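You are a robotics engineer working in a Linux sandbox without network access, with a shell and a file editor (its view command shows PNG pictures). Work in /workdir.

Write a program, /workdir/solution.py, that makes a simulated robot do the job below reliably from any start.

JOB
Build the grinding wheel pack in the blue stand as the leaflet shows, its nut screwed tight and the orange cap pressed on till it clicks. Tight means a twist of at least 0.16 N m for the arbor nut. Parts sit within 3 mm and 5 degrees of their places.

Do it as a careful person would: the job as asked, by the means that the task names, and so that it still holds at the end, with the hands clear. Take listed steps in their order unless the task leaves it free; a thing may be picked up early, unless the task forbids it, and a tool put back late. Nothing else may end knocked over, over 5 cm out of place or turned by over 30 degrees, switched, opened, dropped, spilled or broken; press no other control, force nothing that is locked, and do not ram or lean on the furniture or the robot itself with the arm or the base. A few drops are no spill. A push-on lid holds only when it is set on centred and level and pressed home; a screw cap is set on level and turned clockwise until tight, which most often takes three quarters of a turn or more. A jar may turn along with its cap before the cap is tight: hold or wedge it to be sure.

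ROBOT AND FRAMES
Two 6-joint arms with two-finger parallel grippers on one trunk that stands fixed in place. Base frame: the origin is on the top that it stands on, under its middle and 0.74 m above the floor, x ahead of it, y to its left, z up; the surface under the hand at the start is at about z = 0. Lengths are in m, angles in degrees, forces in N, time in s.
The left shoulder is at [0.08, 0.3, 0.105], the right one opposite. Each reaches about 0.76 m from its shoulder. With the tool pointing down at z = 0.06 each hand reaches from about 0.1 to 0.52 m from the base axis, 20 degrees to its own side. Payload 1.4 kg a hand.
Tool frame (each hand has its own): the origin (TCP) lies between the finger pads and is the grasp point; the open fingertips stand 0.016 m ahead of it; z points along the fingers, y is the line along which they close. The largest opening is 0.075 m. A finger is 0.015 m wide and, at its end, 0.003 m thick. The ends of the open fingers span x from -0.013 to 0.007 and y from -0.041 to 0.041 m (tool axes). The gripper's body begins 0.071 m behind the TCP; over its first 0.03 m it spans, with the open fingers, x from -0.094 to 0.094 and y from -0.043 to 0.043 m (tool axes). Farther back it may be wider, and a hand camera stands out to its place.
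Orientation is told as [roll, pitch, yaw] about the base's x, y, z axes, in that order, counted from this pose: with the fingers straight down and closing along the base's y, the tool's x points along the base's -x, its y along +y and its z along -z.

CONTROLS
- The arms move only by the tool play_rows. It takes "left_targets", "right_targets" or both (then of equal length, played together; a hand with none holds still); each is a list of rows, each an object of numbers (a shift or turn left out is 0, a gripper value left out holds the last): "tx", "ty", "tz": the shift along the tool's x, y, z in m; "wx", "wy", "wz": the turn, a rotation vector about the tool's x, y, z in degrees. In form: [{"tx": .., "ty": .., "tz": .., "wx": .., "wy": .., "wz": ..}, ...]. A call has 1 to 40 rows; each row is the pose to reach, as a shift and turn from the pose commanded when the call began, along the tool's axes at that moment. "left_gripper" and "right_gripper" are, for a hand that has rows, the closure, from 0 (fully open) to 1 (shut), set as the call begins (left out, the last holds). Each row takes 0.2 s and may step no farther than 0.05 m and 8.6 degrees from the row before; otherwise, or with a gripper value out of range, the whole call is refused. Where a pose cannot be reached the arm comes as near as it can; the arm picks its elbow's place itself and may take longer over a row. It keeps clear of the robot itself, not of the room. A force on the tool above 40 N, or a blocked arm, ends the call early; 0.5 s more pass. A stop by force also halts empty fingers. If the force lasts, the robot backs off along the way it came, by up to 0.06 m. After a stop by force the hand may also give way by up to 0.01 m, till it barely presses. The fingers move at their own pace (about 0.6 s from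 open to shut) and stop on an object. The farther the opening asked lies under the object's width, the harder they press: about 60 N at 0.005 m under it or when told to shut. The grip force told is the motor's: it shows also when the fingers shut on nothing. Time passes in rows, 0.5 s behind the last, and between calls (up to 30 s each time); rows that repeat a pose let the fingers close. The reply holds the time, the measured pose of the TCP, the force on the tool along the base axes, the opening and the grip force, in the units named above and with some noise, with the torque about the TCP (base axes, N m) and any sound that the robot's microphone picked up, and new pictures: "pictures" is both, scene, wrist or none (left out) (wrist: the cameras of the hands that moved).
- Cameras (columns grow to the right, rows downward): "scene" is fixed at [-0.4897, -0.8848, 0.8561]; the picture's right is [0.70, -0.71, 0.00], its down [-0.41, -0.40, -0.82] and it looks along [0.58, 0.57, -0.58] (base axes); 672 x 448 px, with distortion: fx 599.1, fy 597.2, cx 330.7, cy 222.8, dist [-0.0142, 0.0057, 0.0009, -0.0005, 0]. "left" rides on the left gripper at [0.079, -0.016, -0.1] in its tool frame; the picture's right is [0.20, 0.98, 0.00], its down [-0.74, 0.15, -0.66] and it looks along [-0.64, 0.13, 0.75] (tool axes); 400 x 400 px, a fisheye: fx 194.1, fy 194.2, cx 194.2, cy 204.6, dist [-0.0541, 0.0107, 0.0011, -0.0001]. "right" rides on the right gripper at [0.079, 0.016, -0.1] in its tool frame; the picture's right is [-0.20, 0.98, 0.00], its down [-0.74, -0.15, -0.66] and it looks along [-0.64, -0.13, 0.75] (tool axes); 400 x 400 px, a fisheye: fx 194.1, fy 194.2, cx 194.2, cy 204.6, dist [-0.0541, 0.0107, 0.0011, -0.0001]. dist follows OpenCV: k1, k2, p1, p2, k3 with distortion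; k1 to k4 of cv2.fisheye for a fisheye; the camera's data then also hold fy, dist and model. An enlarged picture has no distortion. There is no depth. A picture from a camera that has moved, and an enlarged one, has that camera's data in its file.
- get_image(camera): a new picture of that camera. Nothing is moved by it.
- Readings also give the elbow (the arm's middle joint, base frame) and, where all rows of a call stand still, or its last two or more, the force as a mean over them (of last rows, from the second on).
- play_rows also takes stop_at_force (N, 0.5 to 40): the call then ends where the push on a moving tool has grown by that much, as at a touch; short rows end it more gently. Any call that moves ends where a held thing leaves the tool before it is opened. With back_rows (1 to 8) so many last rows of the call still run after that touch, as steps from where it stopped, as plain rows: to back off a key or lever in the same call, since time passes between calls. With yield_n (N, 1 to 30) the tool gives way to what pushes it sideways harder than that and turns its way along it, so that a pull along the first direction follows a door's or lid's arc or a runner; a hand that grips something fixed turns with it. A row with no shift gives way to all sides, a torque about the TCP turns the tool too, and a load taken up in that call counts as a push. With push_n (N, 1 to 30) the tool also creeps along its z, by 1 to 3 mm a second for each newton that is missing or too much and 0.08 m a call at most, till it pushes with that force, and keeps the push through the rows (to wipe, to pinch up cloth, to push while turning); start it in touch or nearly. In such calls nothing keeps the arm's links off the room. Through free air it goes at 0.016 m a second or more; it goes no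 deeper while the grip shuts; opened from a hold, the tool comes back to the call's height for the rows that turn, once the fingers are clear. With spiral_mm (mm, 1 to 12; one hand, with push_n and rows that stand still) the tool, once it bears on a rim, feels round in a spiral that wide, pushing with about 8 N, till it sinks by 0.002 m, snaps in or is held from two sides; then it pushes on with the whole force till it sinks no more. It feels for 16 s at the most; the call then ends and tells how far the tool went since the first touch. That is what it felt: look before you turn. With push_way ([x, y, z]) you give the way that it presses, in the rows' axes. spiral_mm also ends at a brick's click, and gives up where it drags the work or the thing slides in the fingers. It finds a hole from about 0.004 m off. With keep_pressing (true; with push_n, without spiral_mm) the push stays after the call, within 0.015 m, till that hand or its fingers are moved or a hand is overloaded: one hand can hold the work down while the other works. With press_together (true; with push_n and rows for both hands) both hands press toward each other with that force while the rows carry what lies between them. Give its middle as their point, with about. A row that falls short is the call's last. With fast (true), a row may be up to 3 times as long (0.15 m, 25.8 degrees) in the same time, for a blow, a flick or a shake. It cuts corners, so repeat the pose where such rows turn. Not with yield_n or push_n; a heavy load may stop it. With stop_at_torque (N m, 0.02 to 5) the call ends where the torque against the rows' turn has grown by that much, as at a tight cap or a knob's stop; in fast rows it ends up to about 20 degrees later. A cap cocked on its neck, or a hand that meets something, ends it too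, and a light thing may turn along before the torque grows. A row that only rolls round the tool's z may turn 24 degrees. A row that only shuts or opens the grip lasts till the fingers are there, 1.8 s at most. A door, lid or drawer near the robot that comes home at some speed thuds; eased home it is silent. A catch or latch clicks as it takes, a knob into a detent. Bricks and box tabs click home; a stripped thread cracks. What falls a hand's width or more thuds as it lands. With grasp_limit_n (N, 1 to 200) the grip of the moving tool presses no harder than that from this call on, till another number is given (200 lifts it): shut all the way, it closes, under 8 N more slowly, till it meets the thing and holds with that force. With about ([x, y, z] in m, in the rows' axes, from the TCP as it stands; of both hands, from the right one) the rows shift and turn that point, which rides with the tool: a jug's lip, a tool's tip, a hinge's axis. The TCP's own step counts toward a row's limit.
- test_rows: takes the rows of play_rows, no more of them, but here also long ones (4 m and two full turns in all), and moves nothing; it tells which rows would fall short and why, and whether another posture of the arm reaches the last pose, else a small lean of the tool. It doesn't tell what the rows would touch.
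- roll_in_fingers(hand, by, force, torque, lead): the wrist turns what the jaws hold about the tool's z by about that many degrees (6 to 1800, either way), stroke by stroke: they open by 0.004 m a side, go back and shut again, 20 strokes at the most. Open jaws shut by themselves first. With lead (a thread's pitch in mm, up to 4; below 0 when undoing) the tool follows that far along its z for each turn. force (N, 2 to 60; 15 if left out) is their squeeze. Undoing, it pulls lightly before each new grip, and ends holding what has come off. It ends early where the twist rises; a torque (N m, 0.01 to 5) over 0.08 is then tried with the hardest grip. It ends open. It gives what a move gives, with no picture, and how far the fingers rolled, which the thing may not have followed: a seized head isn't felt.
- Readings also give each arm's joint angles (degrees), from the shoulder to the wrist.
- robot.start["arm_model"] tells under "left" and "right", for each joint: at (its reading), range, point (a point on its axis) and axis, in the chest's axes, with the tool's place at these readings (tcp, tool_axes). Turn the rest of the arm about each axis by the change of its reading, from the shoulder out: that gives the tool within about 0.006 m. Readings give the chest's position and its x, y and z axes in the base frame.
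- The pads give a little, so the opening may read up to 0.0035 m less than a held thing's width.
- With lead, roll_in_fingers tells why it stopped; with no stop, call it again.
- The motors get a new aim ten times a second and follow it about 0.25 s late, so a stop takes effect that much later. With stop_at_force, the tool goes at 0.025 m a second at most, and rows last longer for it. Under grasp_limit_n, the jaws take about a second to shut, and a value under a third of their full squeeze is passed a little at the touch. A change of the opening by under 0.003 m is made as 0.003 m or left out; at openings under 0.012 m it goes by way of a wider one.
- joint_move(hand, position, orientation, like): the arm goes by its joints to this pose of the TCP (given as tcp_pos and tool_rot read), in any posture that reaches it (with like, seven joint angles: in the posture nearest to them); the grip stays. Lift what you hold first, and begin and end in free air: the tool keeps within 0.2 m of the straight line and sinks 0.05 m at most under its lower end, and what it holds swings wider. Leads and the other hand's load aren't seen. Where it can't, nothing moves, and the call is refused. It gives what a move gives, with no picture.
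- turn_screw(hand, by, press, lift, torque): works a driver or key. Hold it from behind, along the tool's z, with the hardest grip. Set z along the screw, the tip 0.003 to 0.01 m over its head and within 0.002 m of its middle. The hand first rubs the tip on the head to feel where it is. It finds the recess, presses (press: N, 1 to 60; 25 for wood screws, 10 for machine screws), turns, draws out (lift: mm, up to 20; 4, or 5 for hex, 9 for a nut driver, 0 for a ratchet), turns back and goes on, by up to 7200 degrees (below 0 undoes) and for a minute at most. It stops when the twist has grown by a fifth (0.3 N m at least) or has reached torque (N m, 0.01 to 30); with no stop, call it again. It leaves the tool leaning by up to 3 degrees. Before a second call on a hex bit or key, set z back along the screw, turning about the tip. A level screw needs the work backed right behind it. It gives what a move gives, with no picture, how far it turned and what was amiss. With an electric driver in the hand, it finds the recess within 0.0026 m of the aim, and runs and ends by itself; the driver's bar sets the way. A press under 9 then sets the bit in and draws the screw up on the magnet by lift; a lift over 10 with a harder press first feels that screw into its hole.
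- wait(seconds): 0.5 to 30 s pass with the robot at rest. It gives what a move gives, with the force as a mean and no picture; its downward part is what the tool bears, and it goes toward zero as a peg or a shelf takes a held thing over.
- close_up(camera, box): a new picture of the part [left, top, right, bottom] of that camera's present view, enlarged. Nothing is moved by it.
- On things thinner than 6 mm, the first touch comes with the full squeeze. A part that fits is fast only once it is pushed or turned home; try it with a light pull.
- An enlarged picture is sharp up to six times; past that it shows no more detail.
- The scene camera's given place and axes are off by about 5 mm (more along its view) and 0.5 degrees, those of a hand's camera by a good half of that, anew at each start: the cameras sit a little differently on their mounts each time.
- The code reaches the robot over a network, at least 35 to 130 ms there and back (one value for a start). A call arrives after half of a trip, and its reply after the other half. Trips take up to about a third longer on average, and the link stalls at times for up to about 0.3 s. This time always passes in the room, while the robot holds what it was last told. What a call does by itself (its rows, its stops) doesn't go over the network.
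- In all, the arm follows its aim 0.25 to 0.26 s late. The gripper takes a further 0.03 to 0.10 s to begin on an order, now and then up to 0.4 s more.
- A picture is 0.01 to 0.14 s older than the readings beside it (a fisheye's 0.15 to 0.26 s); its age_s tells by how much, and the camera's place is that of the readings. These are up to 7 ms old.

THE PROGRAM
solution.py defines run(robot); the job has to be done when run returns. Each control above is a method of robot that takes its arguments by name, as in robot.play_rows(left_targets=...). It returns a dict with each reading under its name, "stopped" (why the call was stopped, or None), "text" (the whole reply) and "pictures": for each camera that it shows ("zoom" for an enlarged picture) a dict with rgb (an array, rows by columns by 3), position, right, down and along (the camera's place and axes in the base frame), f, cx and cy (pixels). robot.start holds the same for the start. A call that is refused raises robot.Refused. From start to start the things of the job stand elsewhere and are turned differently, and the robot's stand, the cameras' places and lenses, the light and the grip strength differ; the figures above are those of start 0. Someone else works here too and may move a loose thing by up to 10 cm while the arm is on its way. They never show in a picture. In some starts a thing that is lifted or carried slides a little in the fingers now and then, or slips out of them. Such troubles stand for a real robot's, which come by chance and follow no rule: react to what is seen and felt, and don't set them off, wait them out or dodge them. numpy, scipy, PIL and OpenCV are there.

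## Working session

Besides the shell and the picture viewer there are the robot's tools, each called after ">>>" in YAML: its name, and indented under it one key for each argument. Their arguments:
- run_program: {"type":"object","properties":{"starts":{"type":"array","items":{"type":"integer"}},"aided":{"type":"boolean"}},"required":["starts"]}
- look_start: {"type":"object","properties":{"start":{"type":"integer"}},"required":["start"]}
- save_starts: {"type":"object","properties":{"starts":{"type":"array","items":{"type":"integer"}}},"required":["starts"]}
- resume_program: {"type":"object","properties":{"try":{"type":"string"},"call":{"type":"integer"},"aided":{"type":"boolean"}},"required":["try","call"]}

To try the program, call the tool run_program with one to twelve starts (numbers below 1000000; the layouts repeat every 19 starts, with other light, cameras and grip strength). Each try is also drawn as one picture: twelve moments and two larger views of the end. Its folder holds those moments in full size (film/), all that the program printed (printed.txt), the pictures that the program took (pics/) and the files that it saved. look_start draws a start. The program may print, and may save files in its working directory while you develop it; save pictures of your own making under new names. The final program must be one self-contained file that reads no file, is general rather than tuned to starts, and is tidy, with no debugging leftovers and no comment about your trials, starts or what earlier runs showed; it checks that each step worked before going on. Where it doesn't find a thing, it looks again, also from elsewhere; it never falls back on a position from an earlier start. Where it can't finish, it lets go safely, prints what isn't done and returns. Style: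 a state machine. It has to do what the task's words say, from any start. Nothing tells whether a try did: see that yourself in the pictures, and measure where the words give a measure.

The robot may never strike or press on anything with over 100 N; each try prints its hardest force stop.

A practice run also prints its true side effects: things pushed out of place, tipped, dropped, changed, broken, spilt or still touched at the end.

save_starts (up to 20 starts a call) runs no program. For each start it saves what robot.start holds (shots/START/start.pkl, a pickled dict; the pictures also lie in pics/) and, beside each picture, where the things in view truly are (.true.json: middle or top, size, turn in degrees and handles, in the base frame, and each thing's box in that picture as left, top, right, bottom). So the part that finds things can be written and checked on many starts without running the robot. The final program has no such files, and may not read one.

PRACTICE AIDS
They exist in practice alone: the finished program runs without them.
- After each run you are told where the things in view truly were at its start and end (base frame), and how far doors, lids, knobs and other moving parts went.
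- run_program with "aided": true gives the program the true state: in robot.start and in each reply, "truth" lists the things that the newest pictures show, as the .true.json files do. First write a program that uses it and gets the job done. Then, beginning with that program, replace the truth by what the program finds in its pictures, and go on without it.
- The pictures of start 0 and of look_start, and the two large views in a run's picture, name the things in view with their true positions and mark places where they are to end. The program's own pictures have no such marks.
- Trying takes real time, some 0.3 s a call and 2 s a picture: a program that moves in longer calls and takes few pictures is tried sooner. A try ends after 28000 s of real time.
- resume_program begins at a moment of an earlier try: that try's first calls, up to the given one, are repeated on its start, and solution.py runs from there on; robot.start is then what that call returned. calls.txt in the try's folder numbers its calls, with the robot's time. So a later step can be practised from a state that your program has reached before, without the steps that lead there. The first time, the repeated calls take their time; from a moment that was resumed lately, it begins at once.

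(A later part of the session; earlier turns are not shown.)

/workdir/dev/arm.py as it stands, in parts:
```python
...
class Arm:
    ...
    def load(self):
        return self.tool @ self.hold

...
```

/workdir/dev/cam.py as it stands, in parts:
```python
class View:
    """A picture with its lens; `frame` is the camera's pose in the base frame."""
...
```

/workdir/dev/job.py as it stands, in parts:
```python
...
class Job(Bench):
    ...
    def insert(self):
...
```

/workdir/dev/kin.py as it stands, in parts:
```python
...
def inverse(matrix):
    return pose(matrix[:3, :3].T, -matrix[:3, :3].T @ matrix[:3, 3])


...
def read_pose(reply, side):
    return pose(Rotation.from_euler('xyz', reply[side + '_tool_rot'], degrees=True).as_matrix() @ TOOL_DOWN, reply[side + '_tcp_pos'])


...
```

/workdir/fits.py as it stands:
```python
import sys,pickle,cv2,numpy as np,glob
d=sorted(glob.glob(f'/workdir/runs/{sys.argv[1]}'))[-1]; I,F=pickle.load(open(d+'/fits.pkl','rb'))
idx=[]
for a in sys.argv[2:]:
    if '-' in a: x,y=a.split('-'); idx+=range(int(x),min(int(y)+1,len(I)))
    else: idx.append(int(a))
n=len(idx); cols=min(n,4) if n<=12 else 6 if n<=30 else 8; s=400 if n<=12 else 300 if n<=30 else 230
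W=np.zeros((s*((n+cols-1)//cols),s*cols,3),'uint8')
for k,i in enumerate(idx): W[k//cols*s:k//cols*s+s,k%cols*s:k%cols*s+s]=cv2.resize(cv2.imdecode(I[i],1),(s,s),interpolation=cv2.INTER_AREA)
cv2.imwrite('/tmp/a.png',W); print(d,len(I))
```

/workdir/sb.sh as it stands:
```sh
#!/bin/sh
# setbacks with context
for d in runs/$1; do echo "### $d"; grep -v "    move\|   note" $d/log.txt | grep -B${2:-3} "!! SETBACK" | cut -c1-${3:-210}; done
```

```bash
cd /workdir; ls runs/037_start12 | head; ls runs/037_start12/pics | head -20; cat runs/037_start12/calls.txt | sed -n 40,56p | cut -c1-200; python - <<'E'
import json,glob
for f in sorted(glob.glob('runs/037_start12/pics/*.json'))[16:34]:
    j=json.load(open(f)); print(f[-20:], j['position'], j.get('age_s'))
E
```

```text
calls.txt
film
film.png
fits.pkl
log.txt
pics
printed.txt
solution.py
states.pkl
000_left.json
000_left.png
000_right.json
000_right.png
000_scene.json
000_scene.png
007_left.json
007_left.png
008_zoom.json
008_zoom.png
012_right.json
012_right.png
013_zoom.json
013_zoom.png
018_zoom.json
018_zoom.png
020_zoom.json
020_zoom.png
022_zoom.json
022_zoom.png
40 67.8 s play_rows
41 67.9 s close_up
42 68.9 s wait
43 69.0 s close_up
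44 71.5 s play_rows
45 71.5 s close_up
46 72.6 s wait
47 72.7 s close_up
48 73.8 s wait
49 73.8 s close_up
50 74.9 s wait
51 74.9 s close_up
52 76.0 s wait
53 82.3 s play_rows
54 88.3 s play_rows
55 88.4 s get_image
56 91.2 s play_rows
2/pics/038_zoom.json [0.0365, -0.1347, 0.2717] 0.186
2/pics/039_zoom.json [0.0365, -0.1347, 0.2717] 0.198
2/pics/042_zoom.json [0.2261, -0.2357, 0.2754] 0.204
2/pics/045_zoom.json [0.2263, -0.2357, 0.2755] 0.207
2/pics/046_zoom.json [0.2263, -0.2357, 0.2755] 0.189
2/pics/048_zoom.json [0.1155, -0.2111, 0.277] 0.187
2/pics/051_zoom.json [0.1799, -0.1299, 0.2393] 0.196
2/pics/053_zoom.json [0.18, -0.1299, 0.2392] 0.2
2/pics/055_zoom.json [0.2155, -0.0819, 0.2467] 0.21
2/pics/057_zoom.json [0.2153, -0.0821, 0.2468] 0.204
2/pics/060_zoom.json [0.2153, -0.082, 0.2468] 0.197
2/pics/062_zoom.json [0.2153, -0.0819, 0.2469] 0.191
2/pics/068_left.json [0.0893, 0.1647, 0.2854] 0.207
2/pics/070_left.json [0.163, 0.2122, 0.2849] 0.179
2/pics/073_left.json [0.1961, 0.2869, 0.2871] 0.175
2/pics/075_left.json [0.1781, 0.3709, 0.2866] 0.181
2/pics/077_left.json [0.1781, 0.371, 0.2867] 0.175
2/pics/079_left.json [0.1782, 0.3711, 0.2867] 0.192
```

```bash
cd /workdir; python - <<'E'
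import pickle,glob,numpy as np,sys
sys.path.insert(0,'dev')
exec(open('dev/kin.py').read()+open('dev/cam.py').read())
np.set_printoptions(precision=2,suppress=True)
for d in sorted(glob.glob('shots/*/start.pkl'))[:12]:
    s=pickle.load(open(d,'rb'))
    print(d,[ (inverse(read_pose(s,side))@View(s['pictures'][side]).told)[:3,3]*1000 for side in ('left','right')])
E
./sb.sh '037_start22' 14 200 | head -60; grep -n "close_up\|TEXT" runs/037_start22/log.txt | head
```

```text
shots/0/start.pkl [array([  79.1 ,  -15.8 , -100.29]), array([ 78.71,  16.6 , -99.78])]
shots/1/start.pkl [array([ 79.63, -17.02, -99.7 ]), array([ 79.32,  15.69, -99.38])]
shots/10/start.pkl [array([  78.58,  -17.01, -100.28]), array([ 79.2 ,  15.93, -99.73])]
shots/11/start.pkl [array([  79.09,  -16.52, -100.25]), array([ 79.21,  16.36, -99.65])]
shots/12/start.pkl [array([  78.66,  -16.84, -100.08]), array([ 79.13,  16.22, -99.61])]
shots/13/start.pkl [array([ 79.5 , -16.23, -99.87]), array([ 79.13,  16.74, -99.85])]
shots/14/start.pkl [array([  77.7 ,  -16.19, -100.07]), array([ 78.43,  16.04, -99.91])]
shots/15/start.pkl [array([  78.23,  -16.08, -100.05]), array([ 78.32,  16.33, -99.61])]
shots/16/start.pkl [array([  77.87,  -15.35, -100.3 ]), array([ 77.88,  16.46, -99.61])]
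shots/17/start.pkl [array([  78.2 ,  -15.74, -100.08]), array([ 77.88,  16.65, -99.7 ])]
shots/18/start.pkl [array([  78.2 ,  -16.76, -100.32]), array([ 78.42,  15.88, -99.61])]
shots/19/start.pkl [array([  78.8 ,  -15.7 , -100.29]), array([ 78.31,  16.5 , -99.78])]
### runs/037_start22
[303 312s]     grip (0.05,) gap 50.0 0.1
[306 315s]   fit#73 arbor m 0.67 at [ 371.  -188.     5.2] tilt 0.6 moved [ 2.3  0.6 -3.2  0.3 -0.2  0. ] | vs truth [ 8.8  7.2 -3.8] tilt 0
[306 315s]     colour arbor 0.98
[306 315s]   grasp right turn 0 lean 30 lift 0.0 0.0
[310 320s]   fit#74 arbor m 0.54 at [ 371.5 -188.3    6.9] tilt 0.9 moved [ 0.5 -0.3  1.8 -0.3  0.2 -0.1] | vs truth [ 9.6  7.2 -2.1] tilt 0
[310 320s]     colour arbor 0.93
[316 329s]     grip (0.0,) gap 19.1 58.5
[318 332s]   fit#75 arbor m 0.75 at [ 368.7 -190.5   48.6] tilt 2.0 moved [-2.2  0.3 -0.7 -0.2  0.9 -0. ] | vs truth [10.1  6.7 -2.5] tilt 0
[318 332s]     colour arbor 0.92
[318 332s] == align arbor
[321 338s]   fit#76 arbor m 0.74 at [263.8 136.6  57.9] tilt 0.3 moved [ 0.  -0.2  0.1  0.1 -0.1  0. ] | vs truth [2.1 5.3 1.9] tilt 1
[321 338s]     colour arbor 0.84
[322 338s]   fit#77 stand m 0.84 at [265.6 138.9   0.7] tilt 0.4 moved [ 0.6  2.4  0.7  0.4 -0.1  0.2] 
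[322 338s] == insert arbor
[327 348s] !! SETBACK the arbor caught on the rim of the socket
--
[346 375s]   grasp right turn 0 lean 36 lift 0.0 0.0
[350 379s]   fit#83 first red spacer m 0.80 at [ 248.2 -134.3    7.9] tilt 0.4 moved [ 0.1  0.9  0.7  0.2 -0.3  0.3] | vs truth [ 7.2  5.7 -0.1] tilt 0
[350 379s]     colour first red spacer 0.95
[352 382s]     grip (0.0,) gap 30.4 57.6
[354 385s]   fit#84 first red spacer m 0.82 at [ 249.  -134.3   40.4] tilt 1.0 moved [-0.4 -0.6  0.4 -0.2 -0.7 -0. ] | vs truth [ 5.9  4.7 -0.6] tilt 1
[354 385s]     colour first red spacer 0.93
[354 385s] == align first red spacer
[357 391s]   fit#85 first red spacer m 0.89 at [266.  135.5 191.5] tilt 0.4 moved [-0.3 -0.4  0.2 -0.   0.   0. ] | vs truth [-0.9  2.6  2.5] tilt 1
[357 391s]     colour first red spacer 0.96
[358 391s]   fit#86 stand m 0.71 at [264.3 138.3   0. ] tilt 0.6 moved [-1.3  2.2  0.   0.6  0.2  0.5] 
[358 391s] == slide first red spacer
[361 398s]    TEXT play_rows ['stops so far: 1, the hardest at 40 N', 'stopped in row 12 (right hand): the force on the tool passed its limit at 40 N (the readings are from after the stop); the comman
[362 399s]    TEXT joint_move ['stops so far: 1, the hardest at 40 N']
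[363 400s]    TEXT joint_move ['stops so far: 1, the hardest at 40 N']
[363 400s] !! SETBACK stopped in row 12 (right hand): the force on the tool passed its limit at 40 N (the readings are from after the stop); the commanded pose is now the measured one
364:[361 398s]    TEXT play_rows ['stops so far: 1, the hardest at 40 N', 'stopped in row 12 (right hand): the force on the tool passed its limit at 40 N (the readings are from after the stop); the commanded pose is now the measured one']
365:[362 399s]    TEXT joint_move ['stops so far: 1, the hardest at 40 N']
366:[363 400s]    TEXT joint_move ['stops so far: 1, the hardest at 40 N']
369:[364 402s]    TEXT play_rows ['stops so far: 1, the hardest at 40 N']
372:[365 403s]    TEXT play_rows ['stops so far: 1, the hardest at 40 N']
374:[366 405s]    TEXT play_rows ['stops so far: 1, the hardest at 40 N']
379:[368 407s]    TEXT play_rows ['stops so far: 1, the hardest at 40 N']
381:[369 408s]    TEXT play_rows ['stops so far: 1, the hardest at 40 N']
387:[372 410s]    TEXT play_rows ['stops so far: 1, the hardest at 40 N']
389:[373 412s]    TEXT play_rows ['stops so far: 1, the hardest at 40 N']
```

```bash
cd /workdir; awk '/== align arbor/{f=1} f{print} /== pick gold/{exit}' runs/037_start22/log.txt | grep -v "WAIT\|colour\|TEXT" | cut -c1-230 | head -90
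```

```text
[318 332s] == align arbor
[319 336s]     move r 13 miss [-2.4 -0.1  2.   0.2  0.3  0.5] lead [ 0.4  1.4 -1.1  0.9 -0.2  0.6] F [-1.2 -5.1 -7.7] T [-0.03, -0.06, 0.04] z 179.0
[320 338s]     move r 2 miss [-0.6  0.2  0.8  0.   0.3  0.3] lead [-0.3 -0.7  1.5 -2.   1.1  0.6] F [ 1.9  3.8 -1. ] T [-0.13, 0.12, 0.1] z 171.8
[321 338s]   fit#76 arbor m 0.74 at [263.8 136.6  57.9] tilt 0.3 moved [ 0.  -0.2  0.1  0.1 -0.1  0. ] | vs truth [2.1 5.3 1.9] tilt 1
[322 338s]   fit#77 stand m 0.84 at [265.6 138.9   0.7] tilt 0.4 moved [ 0.6  2.4  0.7  0.4 -0.1  0.2] 
[322 338s] == insert arbor
[323 340s]     move r 1 miss [-0.4  2.4 -1.1  0.3  0.1  0.1] lead [ 0.4 -1.5  1.5 -1.5  1.3  0.6] F [ 4.8  7.9 -0.1] T [-0.1, 0.15, 0.05] z 163.5
[324 341s]     move r 1 miss [ 0.8 -0.5 -5.8 -0.4  0.2 -0.3] lead [-0.2 -1.7  0.4  1.6  1.2 -0.4] F [ 3.   9.7 -1.8] T [0.15, 0.02, 0.01] z 158.8
[325 342s]     move r 1 miss [-1.4 -1.7 -4.  -0.7  0.4 -0.1] lead [ 0.4 -1.8 -1.7  1.3 -0.2 -0.9] F [ 1.2  1.1 -7. ] T [0.03, 0.0, -0.06] z 160.6
[326 344s]     move r 1 miss [ 0.8  0.2  0.9 -0.  -0.1 -0. ] lead [-0.2 -2.  -1.2 -0.3 -0.7 -0.8] F [ 0.3  1.6 -7.1] T [-0.05, -0.03, -0.02] z 165.5
[327 348s]     move r 13 miss [-0.1  2.5 19.9  2.3 -1.2  0.3] lead [ 0.2 -0.3  2.4 -1.5 -0.9  0. ] F [3.5 7.  4.6] T [-0.21, 0.09, -0.01] z 160.5
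[327 348s] !! SETBACK the arbor caught on the rim of the socket
[327 348s] == recover arbor
[328 349s]     move r 1 miss [-0.1 -0.6  2.1  0.2 -0.1 -0. ] lead [ 0.3  1.5 -1.2  1.2 -0.9  0.1] F [ -4.8  -9.5 -10.6] T [0.03, -0.08, -0.01] z 172.7
[328 349s] == align arbor
[329 351s]     move r 1 miss [-0.  -1.8  1.2  0.3 -0.3  0.1] lead [-0.2  2.1 -2.5  2.  -1.1  0.8] F [ -4.6 -10.8 -11.6] T [0.05, -0.12, -0.02] z 178.1
[330 352s]     move r 1 miss [-0.4  2.2  2.1  0.5 -0.2  0.1] lead [ 0.2  1.7  1.1 -1.2 -1.1  0.6] F [ 0.6 -0.1 -0.7] T [-0.16, 0.0, -0.02] z 173.0
[331 352s]   fit#78 arbor m 0.74 at [264.6 139.8  59.2] tilt 0.5 moved [-1.  -2.4  0.1 -1.1  0.3 -0. ] | vs truth [-0.2  5.5  1.2] tilt 1
[332 352s]   fit#79 stand m 0.86 at [263.7 138.7   0.6] tilt 0.5 moved [-1.9 -0.3  0.6  0.5  0.   0.4] 
[332 352s] == insert arbor
[333 354s]     move r 2 miss [ 1.1  1.8 -3.  -0.4  0.3 -0.1] lead [-0.2 -2.7  2.  -1.9 -1.1  0.3] F [ 4.3 10.6  0.9] T [-0.17, 0.03, -0.01] z 161.4
[334 356s]     move r 1 miss [-1.6 -0.  -0.7  0.2  0.1  0.2] lead [ 0.  -2.3  1.1 -1.2 -0.9 -0.8] F [ 4.6  9.9 -1.2] T [-0.11, 0.09, -0.08] z 163.7
[335 357s]     move r 1 miss [ 0.1 -0.8 -0.4 -0.1 -0.2  0.2] lead [-0.3  1.9 -2.4  2.   1.  -0.5] F [ -5.8 -10.  -10.9] T [0.12, 0.01, -0.03] z 164.0
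[336 361s]     move r 12 miss [ 0.9 -0.2  0.9 -0.  -0.4  0. ] lead [-0.3 -1.6  1.3 -1.4 -0.4  0.9] F [ 5.1 10.2  1.6] T [-0.18, 0.09, 0.07] z 141.3
[337 362s]     grip (0.0, 8) gap 19.5 8.4
[338 364s]     grip (0.023, 8) gap 22.5 0.0
[339 366s]     grip (0.05,) gap 50.4 0.1
[339 366s] == check arbor
[340 368s]     move r 6 miss [ 0.7  0.5 -0.1 -0.1 -0.   0. ] lead [-0.2  1.5 -1.5  1.5 -0.4  0.7] F [-3.3 -8.9 -7.5] T [0.05, -0.09, 0.01] z 220.9
[341 368s]   fit#80 stand m 0.90 at [265.5 136.1   0.2] tilt 0.2 moved [ 1.8 -2.6  0.2  0.2  0.1 -0.3] 
[342 368s]   fit#81 arbor m 0.72 at [265.4 135.6  25.8] tilt 0.4 moved [-0.2 -0.4  0.6 -0.3  0.2  0.1] | vs truth [0.8 2.8 0.8] tilt 0
[342 368s]   note arbor [265.4 135.6  25.8]
[342 368s] == pick first red spacer
[342 368s]   grasp right turn 0 lean 36 lift 0.0 0.0
[343 371s]     grip (np.float64(0.046),) gap 46.4 0.0
[345 375s]     move r 13 miss [-0.8  0.  -0.5 -0.3  0.   0.5] lead [-0.5 -1.1  1.3 -1.6 -1.1  1. ] F [1.7 3.1 2.5] T [-0.17, 0.03, 0.0] z 62.6
[346 375s]   fit#82 first red spacer m 0.92 at [ 248.1 -135.1    7.2] tilt 0.0 moved [ 0.8  4.4 -3.8  1.3  0.   1. ] | vs truth [ 7.1  4.9 -0.8] tilt 0
[346 375s]   note first red spacer [ 248.1 -135.1    7.2]
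[346 375s]   grasp right turn 0 lean 36 lift 0.0 0.0
[348 377s]     move r 1 miss [ 0.  -0.1 -0.5  0.2  0.3 -0.3] lead [-0.1 -0.4  1.3 -1.5 -0.8  0.6] F [1.3 2.2 3.5] T [-0.12, 0.03, -0.05] z 58.8
[349 379s]     move r 4 miss [-1.1 -0.2 -1.9 -0.4  0.6  0. ] lead [ 0.3  0.5  1.5 -1.8  1.1 -0.7] F [-1.  -1.1  3.4] T [0.0, 0.17, 0.0] z 28.4
[350 379s]   fit#83 first red spacer m 0.80 at [ 248.2 -134.3    7.9] tilt 0.4 moved [ 0.1  0.9  0.7  0.2 -0.3  0.3] | vs truth [ 7.2  5.7 -0.1] tilt 0
[350 379s]   note first red spacer [ 248.2 -134.3    7.9]
[351 381s]     move r 1 miss [ 0.4 -0.   0.   0.2 -0.  -0.1] lead [ 0.5 -1.   1.4 -1.6  1.2 -0.2] F [4.1 0.5 1.6] T [-0.02, 0.13, 0.02] z 27.0
[352 382s]     grip (0.0,) gap 30.4 57.6
[353 385s]     move r 4 miss [ 1.7  0.6  3.8  0.2 -0.2 -0.1] lead [ 0.5 -0.9 -1.4  1.3  1.1 -0.1] F [ 1.4 -1.3 -4. ] T [0.12, -0.03, 0.08] z 58.8
[354 385s]   fit#84 first red spacer m 0.82 at [ 249.  -134.3   40.4] tilt 1.0 moved [-0.4 -0.6  0.4 -0.2 -0.7 -0. ] | vs truth [ 5.9  4.7 -0.6] tilt 1
[354 385s] == align first red spacer
[355 389s]     move r 13 miss [ 1.3 -1.4  4.8  0.6 -0.2 -0.8] lead [ 0.6  1.8 -2.   1.9 -1.3 -0.7] F [-4.3 -8.9 -7.6] T [0.05, -0.08, -0.15] z 222.3
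[356 391s]     move r 2 miss [ 0.8 -0.1 -1.7 -0.2  0.3 -0.3] lead [ 0.6 -0.6  1.4 -1.7 -1.1 -0.9] F [1.6 3.5 3.2] T [-0.15, 0.01, -0.09] z 209.8
[357 391s]   fit#85 first red spacer m 0.89 at [266.  135.5 191.5] tilt 0.4 moved [-0.3 -0.4  0.2 -0.   0.   0. ] | vs truth [-0.9  2.6  2.5] tilt 1
[358 391s]   fit#86 stand m 0.71 at [264.3 138.3   0. ] tilt 0.6 moved [-1.3  2.2  0.   0.6  0.2  0.5] 
[358 391s] == slide first red spacer
[359 393s]     move r 1 miss [ 0.5  1.1 -2.3 -0.2  0.   0.2] lead [ 0.6 -2.   1.5 -1.6 -1.  -0.7] F [4.8 7.5 5.1] T [-0.13, 0.01, -0.15] z 200.9
[360 395s]     move r 6 miss [-0.2  1.6 -2.8 -0.2  0.2 -0.1] lead [ 0.5 -2.2  1.6 -1.6 -0.1  0.7] F [4.3 7.1 4.4] T [-0.13, -0.01, 0.01] z 180.4
[363 400s] !! SETBACK stopped in row 12 (right hand): the force on the tool passed its limit at 40 N (the readings are from after the stop); the commanded pose is now the measured one
[363 400s] == recover first red spacer
[364 402s]     move r 5 miss [ 0.4  0.1  2.9  0.3 -0.2  0.1] lead [ 0.1  1.6 -1.7  1.7 -0.   0.2] F [-4.6 -8.8 -6.2] T [0.08, -0.04, 0.02] z 213.9
[364 402s] == align first red spacer
[365 403s]     move r 1 miss [-1.1  0.9  3.2  0.2 -0.1  0.3] lead [ 0.4  1.4 -1.2  1.4  1.2 -0.6] F [-3.5 -9.6 -8. ] T [0.12, 0.03, 0.02] z 220.4
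[366 405s]     move r 2 miss [ 0.8  0.  -3.4 -0.3  0.1 -0.1] lead [-0.2 -1.9  1.  -1.4  1.   0.9] F [3.5 6.5 3. ] T [-0.08, 0.11, 0.11] z 207.8
[367 405s]   fit#87 first red spacer m 0.77 at [264.3 136.6 189.9] tilt 6.2 moved [-0.8 -1.6  0.3 -5.4  2.2  0.3] | vs truth [0.5 2.1 2.8] tilt 7
[367 405s] == align first red spacer
[368 407s]     move r 2 miss [ 0.5  1.2 -1.8 -0.   0.1  0.1] lead [-0.2 -1.9  1.3 -1.3 -1.   0.9] F [4.4 8.3 4.5] T [-0.15, -0.08, -0.06] z 214.8
[369 408s]     move r 1 miss [ 0.3  0.7 -1.8 -0.   0.2  0.1] lead [ 0.1 -1.8  1.1 -1.2  0.2  0.9] F [4.3 7.5 4.5] T [-0.15, 0.02, 0.06] z 208.8
[370 408s]   fit#88 first red spacer m 0.74 at [264.4 138.8 191.3] tilt 0.2 moved [-0.2 -0.2  0.1  0.   0.   0. ] | vs truth [0.4 1.8 3.3] tilt 1
[371 408s]   fit#89 stand m 0.73 at [265.5 136.7   2. ] tilt 0.4 moved [ 1.3 -1.7  2.   0.2  0.4 -0.8] 
[371 408s] == slide first red spacer
[372 410s]     move r 1 miss [-2.1  2.1  0.  -0.2 -0.   0.2] lead [-0.7 -2.3  1.9 -1.8 -1.2  0.8] F [3.1 8.3 4.4] T [-0.17, -0.03, 0.01] z 204.5
[373 412s]     move r 1 miss [ 0.7 -0.8 -0.2  0.3  0.1 -0.2] lead [-0.5 -2.   1.3 -1.3 -1.1 -0.1] F [2.7 7.8 4.7] T [-0.17, -0.02, -0.06] z 204.3
[374 414s]     move r 7 miss [-0.8  0.1 -3.1 -0.4  0.3 -0. ] lead [ 0.4 -2.   1.4 -1.7 -0.1 -0.8] F [4.4 7.1 3.3] T [-0.09, 0.12, -0.03] z 181.4
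[375 420s]     move r 22 miss [-2.2  1.6  2.6  0.1 -0.1  0.3] lead [ 0.1  1.5  1.8 -1.8  0.2 -0.7] F [0.3 0.2 6.6] T [-0.03, 0.06, -0.07] z 99.1
[376 422s]     grip (np.float64(0.046),) gap 46.2 0.1
[376 422s] == check first red spacer
[377 425s]     move r 11 miss [ 0.9 -1.3 -0.1 -0.1 -0.1  0. ] lead [ 0.3  1.5 -1.8  1.6  0.2 -0.5] F [-3.5 -8.3 -5.9] T [0.14, -0.01, -0.03] z 220.9
[378 425s]   fit#90 stand m 0.72 at [264.  136.2   1. ] tilt 0.3 moved [-1.5 -0.4  1.  -0.1  0.3  0.1] 
[379 425s]   fit#91 first red spacer m 0.69 at [264.6 137.   65.7] tilt 0.5 moved [ 0.2  0.7 -0.2  0.5 -0.1  0. ] | vs truth [-0.4  4.   0.7] tilt 0
[379 425s]   note first red spacer [264.6 137.   65.7]
[379 425s] == pick gold flat wheel
```

```bash
cd /workdir; awk '/== calibrate/{f=1} f{print} /== map/{exit}' runs/037_start22/log.txt | grep -v "WAIT\|colour\|TEXT\|    move" | cut -c1-200; echo;  awk '/== calibrate/{f=1} f{print} /== map/{exit}' runs/037_start24/log.txt | grep -v "WAIT\|colour\|TEXT\|    move" | cut -c1-200;  awk '/== align arbor/{f=1} f{print} /== pick first/{exit}' runs/037_start24/log.txt | grep -v "WAIT\|colour\|TEXT" | cut -c1-230 | head -90
```

```text
[4 7s] == calibrate arbor
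[21 20s]   fit#0 stand m 0.86 at [267.2 126.3  -7.4] tilt 0.8 moved [ 7.2  4.3 -7.4 -0.7  0.4  3. ] 
[25 28s]   fit#1 stand m 0.73 at [262.9 115.5 -13.9] tilt 3.7 moved [  6.9  17.5 -13.9  -1.    3.6  -2. ] 
[35 47s]   fit#2 other m 0.71 at [261.2 199.  210.3] tilt 157.5 moved [ 2.4 -7.   1.4  0.  -0.1 -0.1] 
[43 52s]   fit#3 stand m 0.81 at [264.  134.4  -1. ] tilt 0.2 moved [-0.2  4.7 -1.   0.   0.2 -0.6] 
[47 57s]   fit#4 other m 0.60 at [215.  103.8 208.9] tilt 160.5 moved [ 0.2 -0.  -0.1  0.2 -0.  -0.1] 
[48 57s]   fit#5 stand m 0.90 at [261.1 136.4   1.2] tilt 0.3 moved [-0.2  0.1  1.2 -0.3  0.1 -0.1] 
[57 66s]   fit#6 stand m 0.80 at [262.9 136.3  -0.7] tilt 0.3 moved [ 1.  -0.  -0.7 -0.2 -0.3  0.2] 
[66 74s]   fit#7 stand m 0.76 at [264.2 134.2  -1. ] tilt 0.7 moved [ 1.9 -2.4 -1.  -0.1 -0.7  0.2] 
[68 76s]   fit#8 stand m 0.92 at [263.5 136.2   1.1] tilt 0.3 moved [ 0.6  0.3  1.1 -0.1  0.2 -0.1] 
[71 86s]   fit#9 other m 0.65 at [ 97.5 -84.1 213.4] tilt 157.5 moved [-1.7 -0.6  2.3 -0.1 -0.1  0.1] 
[72 86s]   fit#10 stand m 0.84 at [265.4 133.9   3.9] tilt 0.7 moved [ 1.9 -2.4  3.9  0.7  0.1  0.5] 
[81 96s]   fit#11 other m 0.71 at [209.8 -98.3 210.3] tilt 160.2 moved [-0.   0.1  0.1 -0.  -0.   0. ] 
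[89 102s]   fit#12 stand m 0.80 at [263.5 138.7  -2. ] tilt 1.0 moved [-0.9  1.6 -2.   0.7  0.6  0.4] 
[91 105s]   fit#13 stand m 0.83 at [264.7 134.8   0.3] tilt 0.4 moved [ 0.2 -2.   0.3  0.2  0.3  0.5] 
[93 108s]   fit#14 stand m 0.87 at [264.9 137.2   0. ] tilt 0.5 moved [ 0.1  0.6  0.   0.2  0.5 -0. ] 
[95 111s]   fit#15 stand m 0.65 at [265.7 139.2  -3.6] tilt 0.8 moved [ 0.8  2.4 -3.6  0.8  0.   1. ] 
[95 111s] == map arbor

[4 6s] == calibrate arbor
[9 10s]   fit#0 stand m 0.94 at [280.2 145.1 -10.5] tilt 3.1 moved [ 12.2   7.1 -10.5   2.2   2.2  -1. ] 
[17 21s]   fit#1 stand m 0.86 at [287.1 133.9   3.6] tilt 0.7 moved [ 3.1 -8.1  3.6  0.6 -0.5  1.2] 
[27 38s]   fit#2 other m 0.72 at [262.4 220.  210.4] tilt 157.5 moved [-2.4  1.1  1.3 -0.   0.1  0. ] 
[32 40s]   fit#3 stand m 0.83 at [295.3 129.   -2.4] tilt 0.3 moved [ 0.2 -0.1 -2.4 -0.2  0.3 -0.2] 
[36 45s]   fit#4 other m 0.69 at [227.7 112.7 209.8] tilt 160.0 moved [-0.2 -0.   0.3  0.  -0.  -0. ] 
[37 45s]   fit#5 stand m 0.91 at [296.2 129.7   0.6] tilt 0.2 moved [ 0.   0.6  0.6 -0.2  0.1  0. ] 
[39 48s]   fit#6 stand m 0.84 at [296.  128.3   0. ] tilt 0.3 moved [-1.1 -0.8  0.  -0.3  0.  -0.3] 
[41 51s]   fit#7 stand m 0.83 at [297.8 129.1   0.6] tilt 0.2 moved [ 1.8  0.3  0.6 -0.  -0.2  0.2] 
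[43 54s]   fit#8 stand m 0.94 at [295.5 128.7   0.3] tilt 0.2 moved [0.1 0.1 0.3 0.1 0.2 0.1] 
[46 64s]   fit#9 other m 0.62 at [117.4 -89.8 212.3] tilt 157.6 moved [ 2.1 -1.6  4.5 -0.1 -0.   0. ] 
[49 65s]   fit#10 stand m 0.89 at [290.9 135.7   3.4] tilt 1.0 moved [-4.6  6.8  3.4  1.  -0.1 -0. ] 
[58 74s]   fit#11 other m 0.73 at [ 223.  -109.   209.7] tilt 159.9 moved [-0.  -0.1  0.  -0.  -0.2  0.1] 
[66 78s]   fit#12 stand m 0.86 at [295.1 126.9   0.1] tilt 0.8 moved [2.4 2.1 0.1 0.8 0.2 0.1] 
[68 82s]   fit#13 stand m 0.89 at [291.7 123.6   1. ] tilt 0.2 moved [-0.8 -1.6  1.   0.1  0.2  0.2] 
[77 90s]   fit#14 stand m 0.91 at [290.4 126.9  -0.2] tilt 0.4 moved [-2.1  2.  -0.2  0.2  0.4 -0.2] 
[85 95s]   fit#15 stand m 0.92 at [291.6 126.3  -0.6] tilt 0.2 moved [-1.   1.4 -0.6  0.1  0.2 -0. ] 
[85 95s] == map arbor
[226 236s] == align arbor
[227 240s]     move r 13 miss [ 0.8 -1.8  1.2  0.2  0.2 -0.3] lead [ 0.6  1.5 -1.4  1.  -0.6  0.5] F [ -4.8 -10.2 -10.4] T [0.09, -0.09, -0.02] z 177.3
[228 241s]     move r 1 miss [ 1.1 -0.7  1.6  0.1  0.  -0.2] lead [ 0.6  0.7  1.2 -1.3  1.  -0.8] F [ 1.6  2.  -0.7] T [-0.01, 0.18, 0.01] z 171.6
[236 245s]   fit#70 arbor m 0.48 at [294.3 123.2  57.7] tilt 2.6 moved [ 0.6 -1.  -0.9 -1.5 -2.2  0.1] | vs truth [ 3.4 -2.8  0.6] tilt 1
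[237 245s]   fit#71 stand m 0.83 at [293.6 127.5  -0.3] tilt 0.2 moved [ 0.9  2.8 -0.3 -0.1 -0.2  0.3] 
[237 245s] == insert arbor
[238 247s]     move r 2 miss [ 0.2  0.3  1.6  0.  -0.5  0.1] lead [-0.6  1.5  1.2 -1.2 -1.2  0.8] F [-0.2  0.2 -0.9] T [-0.13, -0.04, 0.03] z 164.5
[239 251s]     move r 13 miss [ 2.8  0.1 19.7  2.3 -1.3 -0.1] lead [-0.2  0.3  2.1 -0.8 -0.8  0.9] F [3.6 5.6 4.7] T [-0.26, 0.05, -0.01] z 158.6
[239 251s] !! SETBACK the arbor caught on the rim of the socket
[239 251s] == recover arbor
[240 252s]     move r 1 miss [ 0.1  0.   0.4  0.2 -0.1 -0. ] lead [-0.2  1.6 -1.5  1.3 -0.8  0.7] F [ -5.   -8.6 -10.1] T [0.1, -0.13, 0.01] z 170.3
[240 252s] == align arbor
[241 254s]     move r 1 miss [ 0.2 -0.8  0.1  0.2 -0.1 -0.1] lead [ 0.6  1.9 -2.1  1.6 -1.   0.6] F [ -5.2 -10.3 -11.2] T [0.04, -0.17, 0.01] z 176.2
[242 255s]     move r 1 miss [-0.3 -0.7 -3.2 -0.3  0.2 -0.2] lead [ 0.5  1.7  0.5 -0.9 -0.9 -0.4] F [-0.2 -2.1 -3. ] T [-0.08, -0.03, -0.06] z 166.9
[250 260s]   fit#72 arbor m 0.45 at [289.7 121.8  53.4] tilt 2.7 moved [-3.1 -4.4 -0.4 -2.1  0.9 -0. ] | vs truth [ 2.2 -2.9  0.3] tilt 3
[250 260s] == align arbor
[251 261s]     move r 1 miss [ 1.4  0.6 -4.1 -0.5  0.2 -0.1] lead [-0.4 -2.2  1.2 -1.3 -1.   0.3] F [5.9 9.7 0. ] T [-0.11, -0.03, -0.01] z 171.7
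[252 262s]     move r 1 miss [ 0.   1.4 -2.6 -0.2  0.3 -0.1] lead [ 0.5 -2.3  1.4 -1.4 -0.9  0.5] F [5.4 9.3 0.9] T [-0.12, -0.04, -0.02] z 167.3
[260 267s]   fit#73 arbor m 0.45 at [291.9 128.6  54.2] tilt 0.7 moved [-1.1  0.1 -0.2 -0.1  0.3  0. ] | vs truth [ 2.7 -2.9  2.2] tilt 3
[261 267s]   fit#74 stand m 0.83 at [293.7 128.3   0.8] tilt 0.3 moved [ 0.1  0.7  0.8  0.3 -0.2  0.2] 
[261 267s] == insert arbor
[262 268s]     move r 1 miss [ 0.5  0.8  0.1 -0.1 -0.1  0.1] lead [ 0.5 -2.5  1.7 -1.5  0.9 -0.6] F [ 6.3  9.9 -0.7] T [-0.03, 0.13, 0.02] z 163.7
[263 272s]     move r 13 miss [ 0.4  2.4 19.7  2.4 -1.4  0.1] lead [ 0.   0.   2.4 -0.8  0.2  0.5] F [2.6 6.4 4.2] T [-0.26, 0.11, 0.01] z 159.3
[263 272s] !! SETBACK the arbor caught on the rim of the socket
[263 272s] == recover arbor
[264 274s]     move r 1 miss [ 0.4 -0.  -0.9  0.1 -0.  -0. ] lead [ 0.1  1.7 -2.   1.6  0.2  0.6] F [-5.4 -9.  -9.7] T [0.12, -0.11, 0.03] z 168.6
[264 274s] == align arbor
[265 275s]     move r 1 miss [ 0.5 -0.3  0.   0.1 -0.  -0. ] lead [-0.4  1.7 -1.9  1.5 -0.3  0.6] F [ -5.8  -8.9 -10.9] T [0.11, -0.12, 0.02] z 175.9
[266 276s]     move r 1 miss [-0.7  0.5 -1.9 -0.2  0.1  0.1] lead [ 0.3 -1.   1.3 -1.3  0.1  0.6] F [ 4.7  5.4 -0.8] T [-0.06, 0.0, 0.05] z 167.9
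[267 276s]   fit#75 arbor m 0.51 at [291.1 124.2  55.3] tilt 2.6 moved [-1.8 -4.3  0.2 -2.3  0.9 -0. ] | vs truth [ 2.4 -2.5  2.2] tilt 3
[267 276s] == align arbor
[268 278s]     move r 1 miss [ 0.5  0.8 -2.2 -0.4 -0.1  0.1] lead [-0.5 -2.1  1.6 -1.5 -1.1  0.8] F [4.3 8.1 0.2] T [-0.1, -0.04, -0.05] z 173.4
[269 279s]     move r 1 miss [ 0.8  1.3 -3.6 -0.4  0.   0.1] lead [-0.5 -2.3  1.7 -1.4 -1.2  0.9] F [ 4.2  9.2 -0.3] T [-0.12, -0.07, 0.0] z 166.1
[277 284s]   fit#76 arbor m 0.48 at [294.4 127.8  53.3] tilt 0.8 moved [-0.  -0.9 -0.1 -0.3  0.3 -0.1] | vs truth [ 3.9 -3.2  2.3] tilt 2
[280 285s]   fit#77 stand m 0.84 at [294.9 127.8   0.8] tilt 0.2 moved [ 1.1 -0.5  0.8  0.1 -0.2 -0.2] 
[280 285s] == insert arbor
[281 286s]     move r 1 miss [-0.3  0.5 -1.   0.1  0.1  0.1] lead [ 0.1 -2.2  1.3 -1.2  1.1  0.8] F [4.4 8.6 0.3] T [-0.05, 0.08, 0.09] z 162.4
[282 290s]     move r 12 miss [ 0.1 -0.6 19.2  1.9 -1.  -0.1] lead [-0.   0.2  2.3 -1.5  1.1  0.2] F [3.3 5.5 4.2] T [-0.31, 0.16, 0.06] z 158.6
[282 290s] !! SETBACK the arbor caught on the rim of the socket
[282 290s] == recover arbor
[283 291s]     move r 1 miss [-0.8  0.  -1.  -0.   0.   0. ] lead [-0.1  1.7 -2.1  1.6  1.   0.1] F [-4.3 -7.8 -9.6] T [0.12, 0.01, 0.05] z 168.4
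[283 291s] == align arbor
[284 293s]     move r 1 miss [-0.3 -0.2 -0.3  0.1  0.1 -0. ] lead [-0.5  1.8 -2.   1.5 -0.6 -0.8] F [ -5.4  -8.9 -10.5] T [0.08, -0.07, -0.05] z 175.3
[285 294s]     move r 1 miss [ 0.1 -0.  -1.9 -0.2 -0.   0.1] lead [-0.3  0.2  1.3 -1.2  0.3 -0.6] F [ 2.2  2.7 -1. ] T [-0.03, 0.11, -0.01] z 167.8
[286 294s]   fit#78 arbor m 0.71 at [292.4 125.7  55.2] tilt 2.4 moved [-2.5 -1.6  0.1  0.7  2.3 -0.1] | vs truth [ 4.5 -5.   1.1] tilt 3
[287 294s]   fit#79 stand m 0.80 at [294.7 127.5  -0.7] tilt 0.2 moved [-0.1 -0.2 -0.7  0.1 -0.2  0. ] 
[287 294s] == insert arbor
[288 296s]     move r 1 miss [ 0.  -0.1 -5.7 -0.6  0.4 -0. ] lead [ 0.6 -2.2  1.1 -1.3  1.1 -0.8] F [ 4.8  7.9 -0.7] T [-0.02, 0.11, -0.02] z 156.3
[289 297s]     move r 1 miss [-0.1  0.1 -1.6 -0.3 -0.1 -0.1] lead [ 0.5 -2.4 -1.  -1.1  0.8 -0.8] F [ 1.4  1.3 -7.1] T [-0.02, 0.06, 0.02] z 160.4
[290 300s]     move r 12 miss [-0.3 -0.8  2.2 -0.3 -0.2  0.2] lead [-0.6 -1.7  1.8 -2.  -1.4 -0.4] F [3.4 8.  0. ] T [-0.16, 0.06, -0.06] z 140.1
[291 302s]     grip (0.0, 8) gap 19.5 8.3
[292 304s]     grip (0.023, 8) gap 23.4 0.0
[293 306s]     grip (0.05,) gap 50.4 0.1
[293 306s] == check arbor
[294 308s]     move r 6 miss [ 1.   0.7 -0.2 -0.1  0.2  0.1] lead [-0.3  1.2 -1.1  1.  -0.9 -0.3] F [-3.7 -7.3 -6. ] T [0.04, -0.07, -0.09] z 220.8
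[302 312s]   fit#80 stand m 0.94 at [293.4 125.   -0.1] tilt 0.2 moved [-1.3 -2.6 -0.1  0.   0.2 -0.5] 
[310 317s]   fit#81 arbor m 0.63 at [294.7 126.3  24.2] tilt 0.8 moved [ 1.2  1.3 -0.7  0.7 -0.5  0. ] | vs truth [ 4.4 -4.7 -0.8] tilt 0
[310 317s]   note arbor [294.7 126.3  24.2]
[310 317s] == pick first red spacer
```

```bash
cd /workdir; python fits.py 037_start24 68-79
```

```text
/workdir/runs/037_start24 161
```

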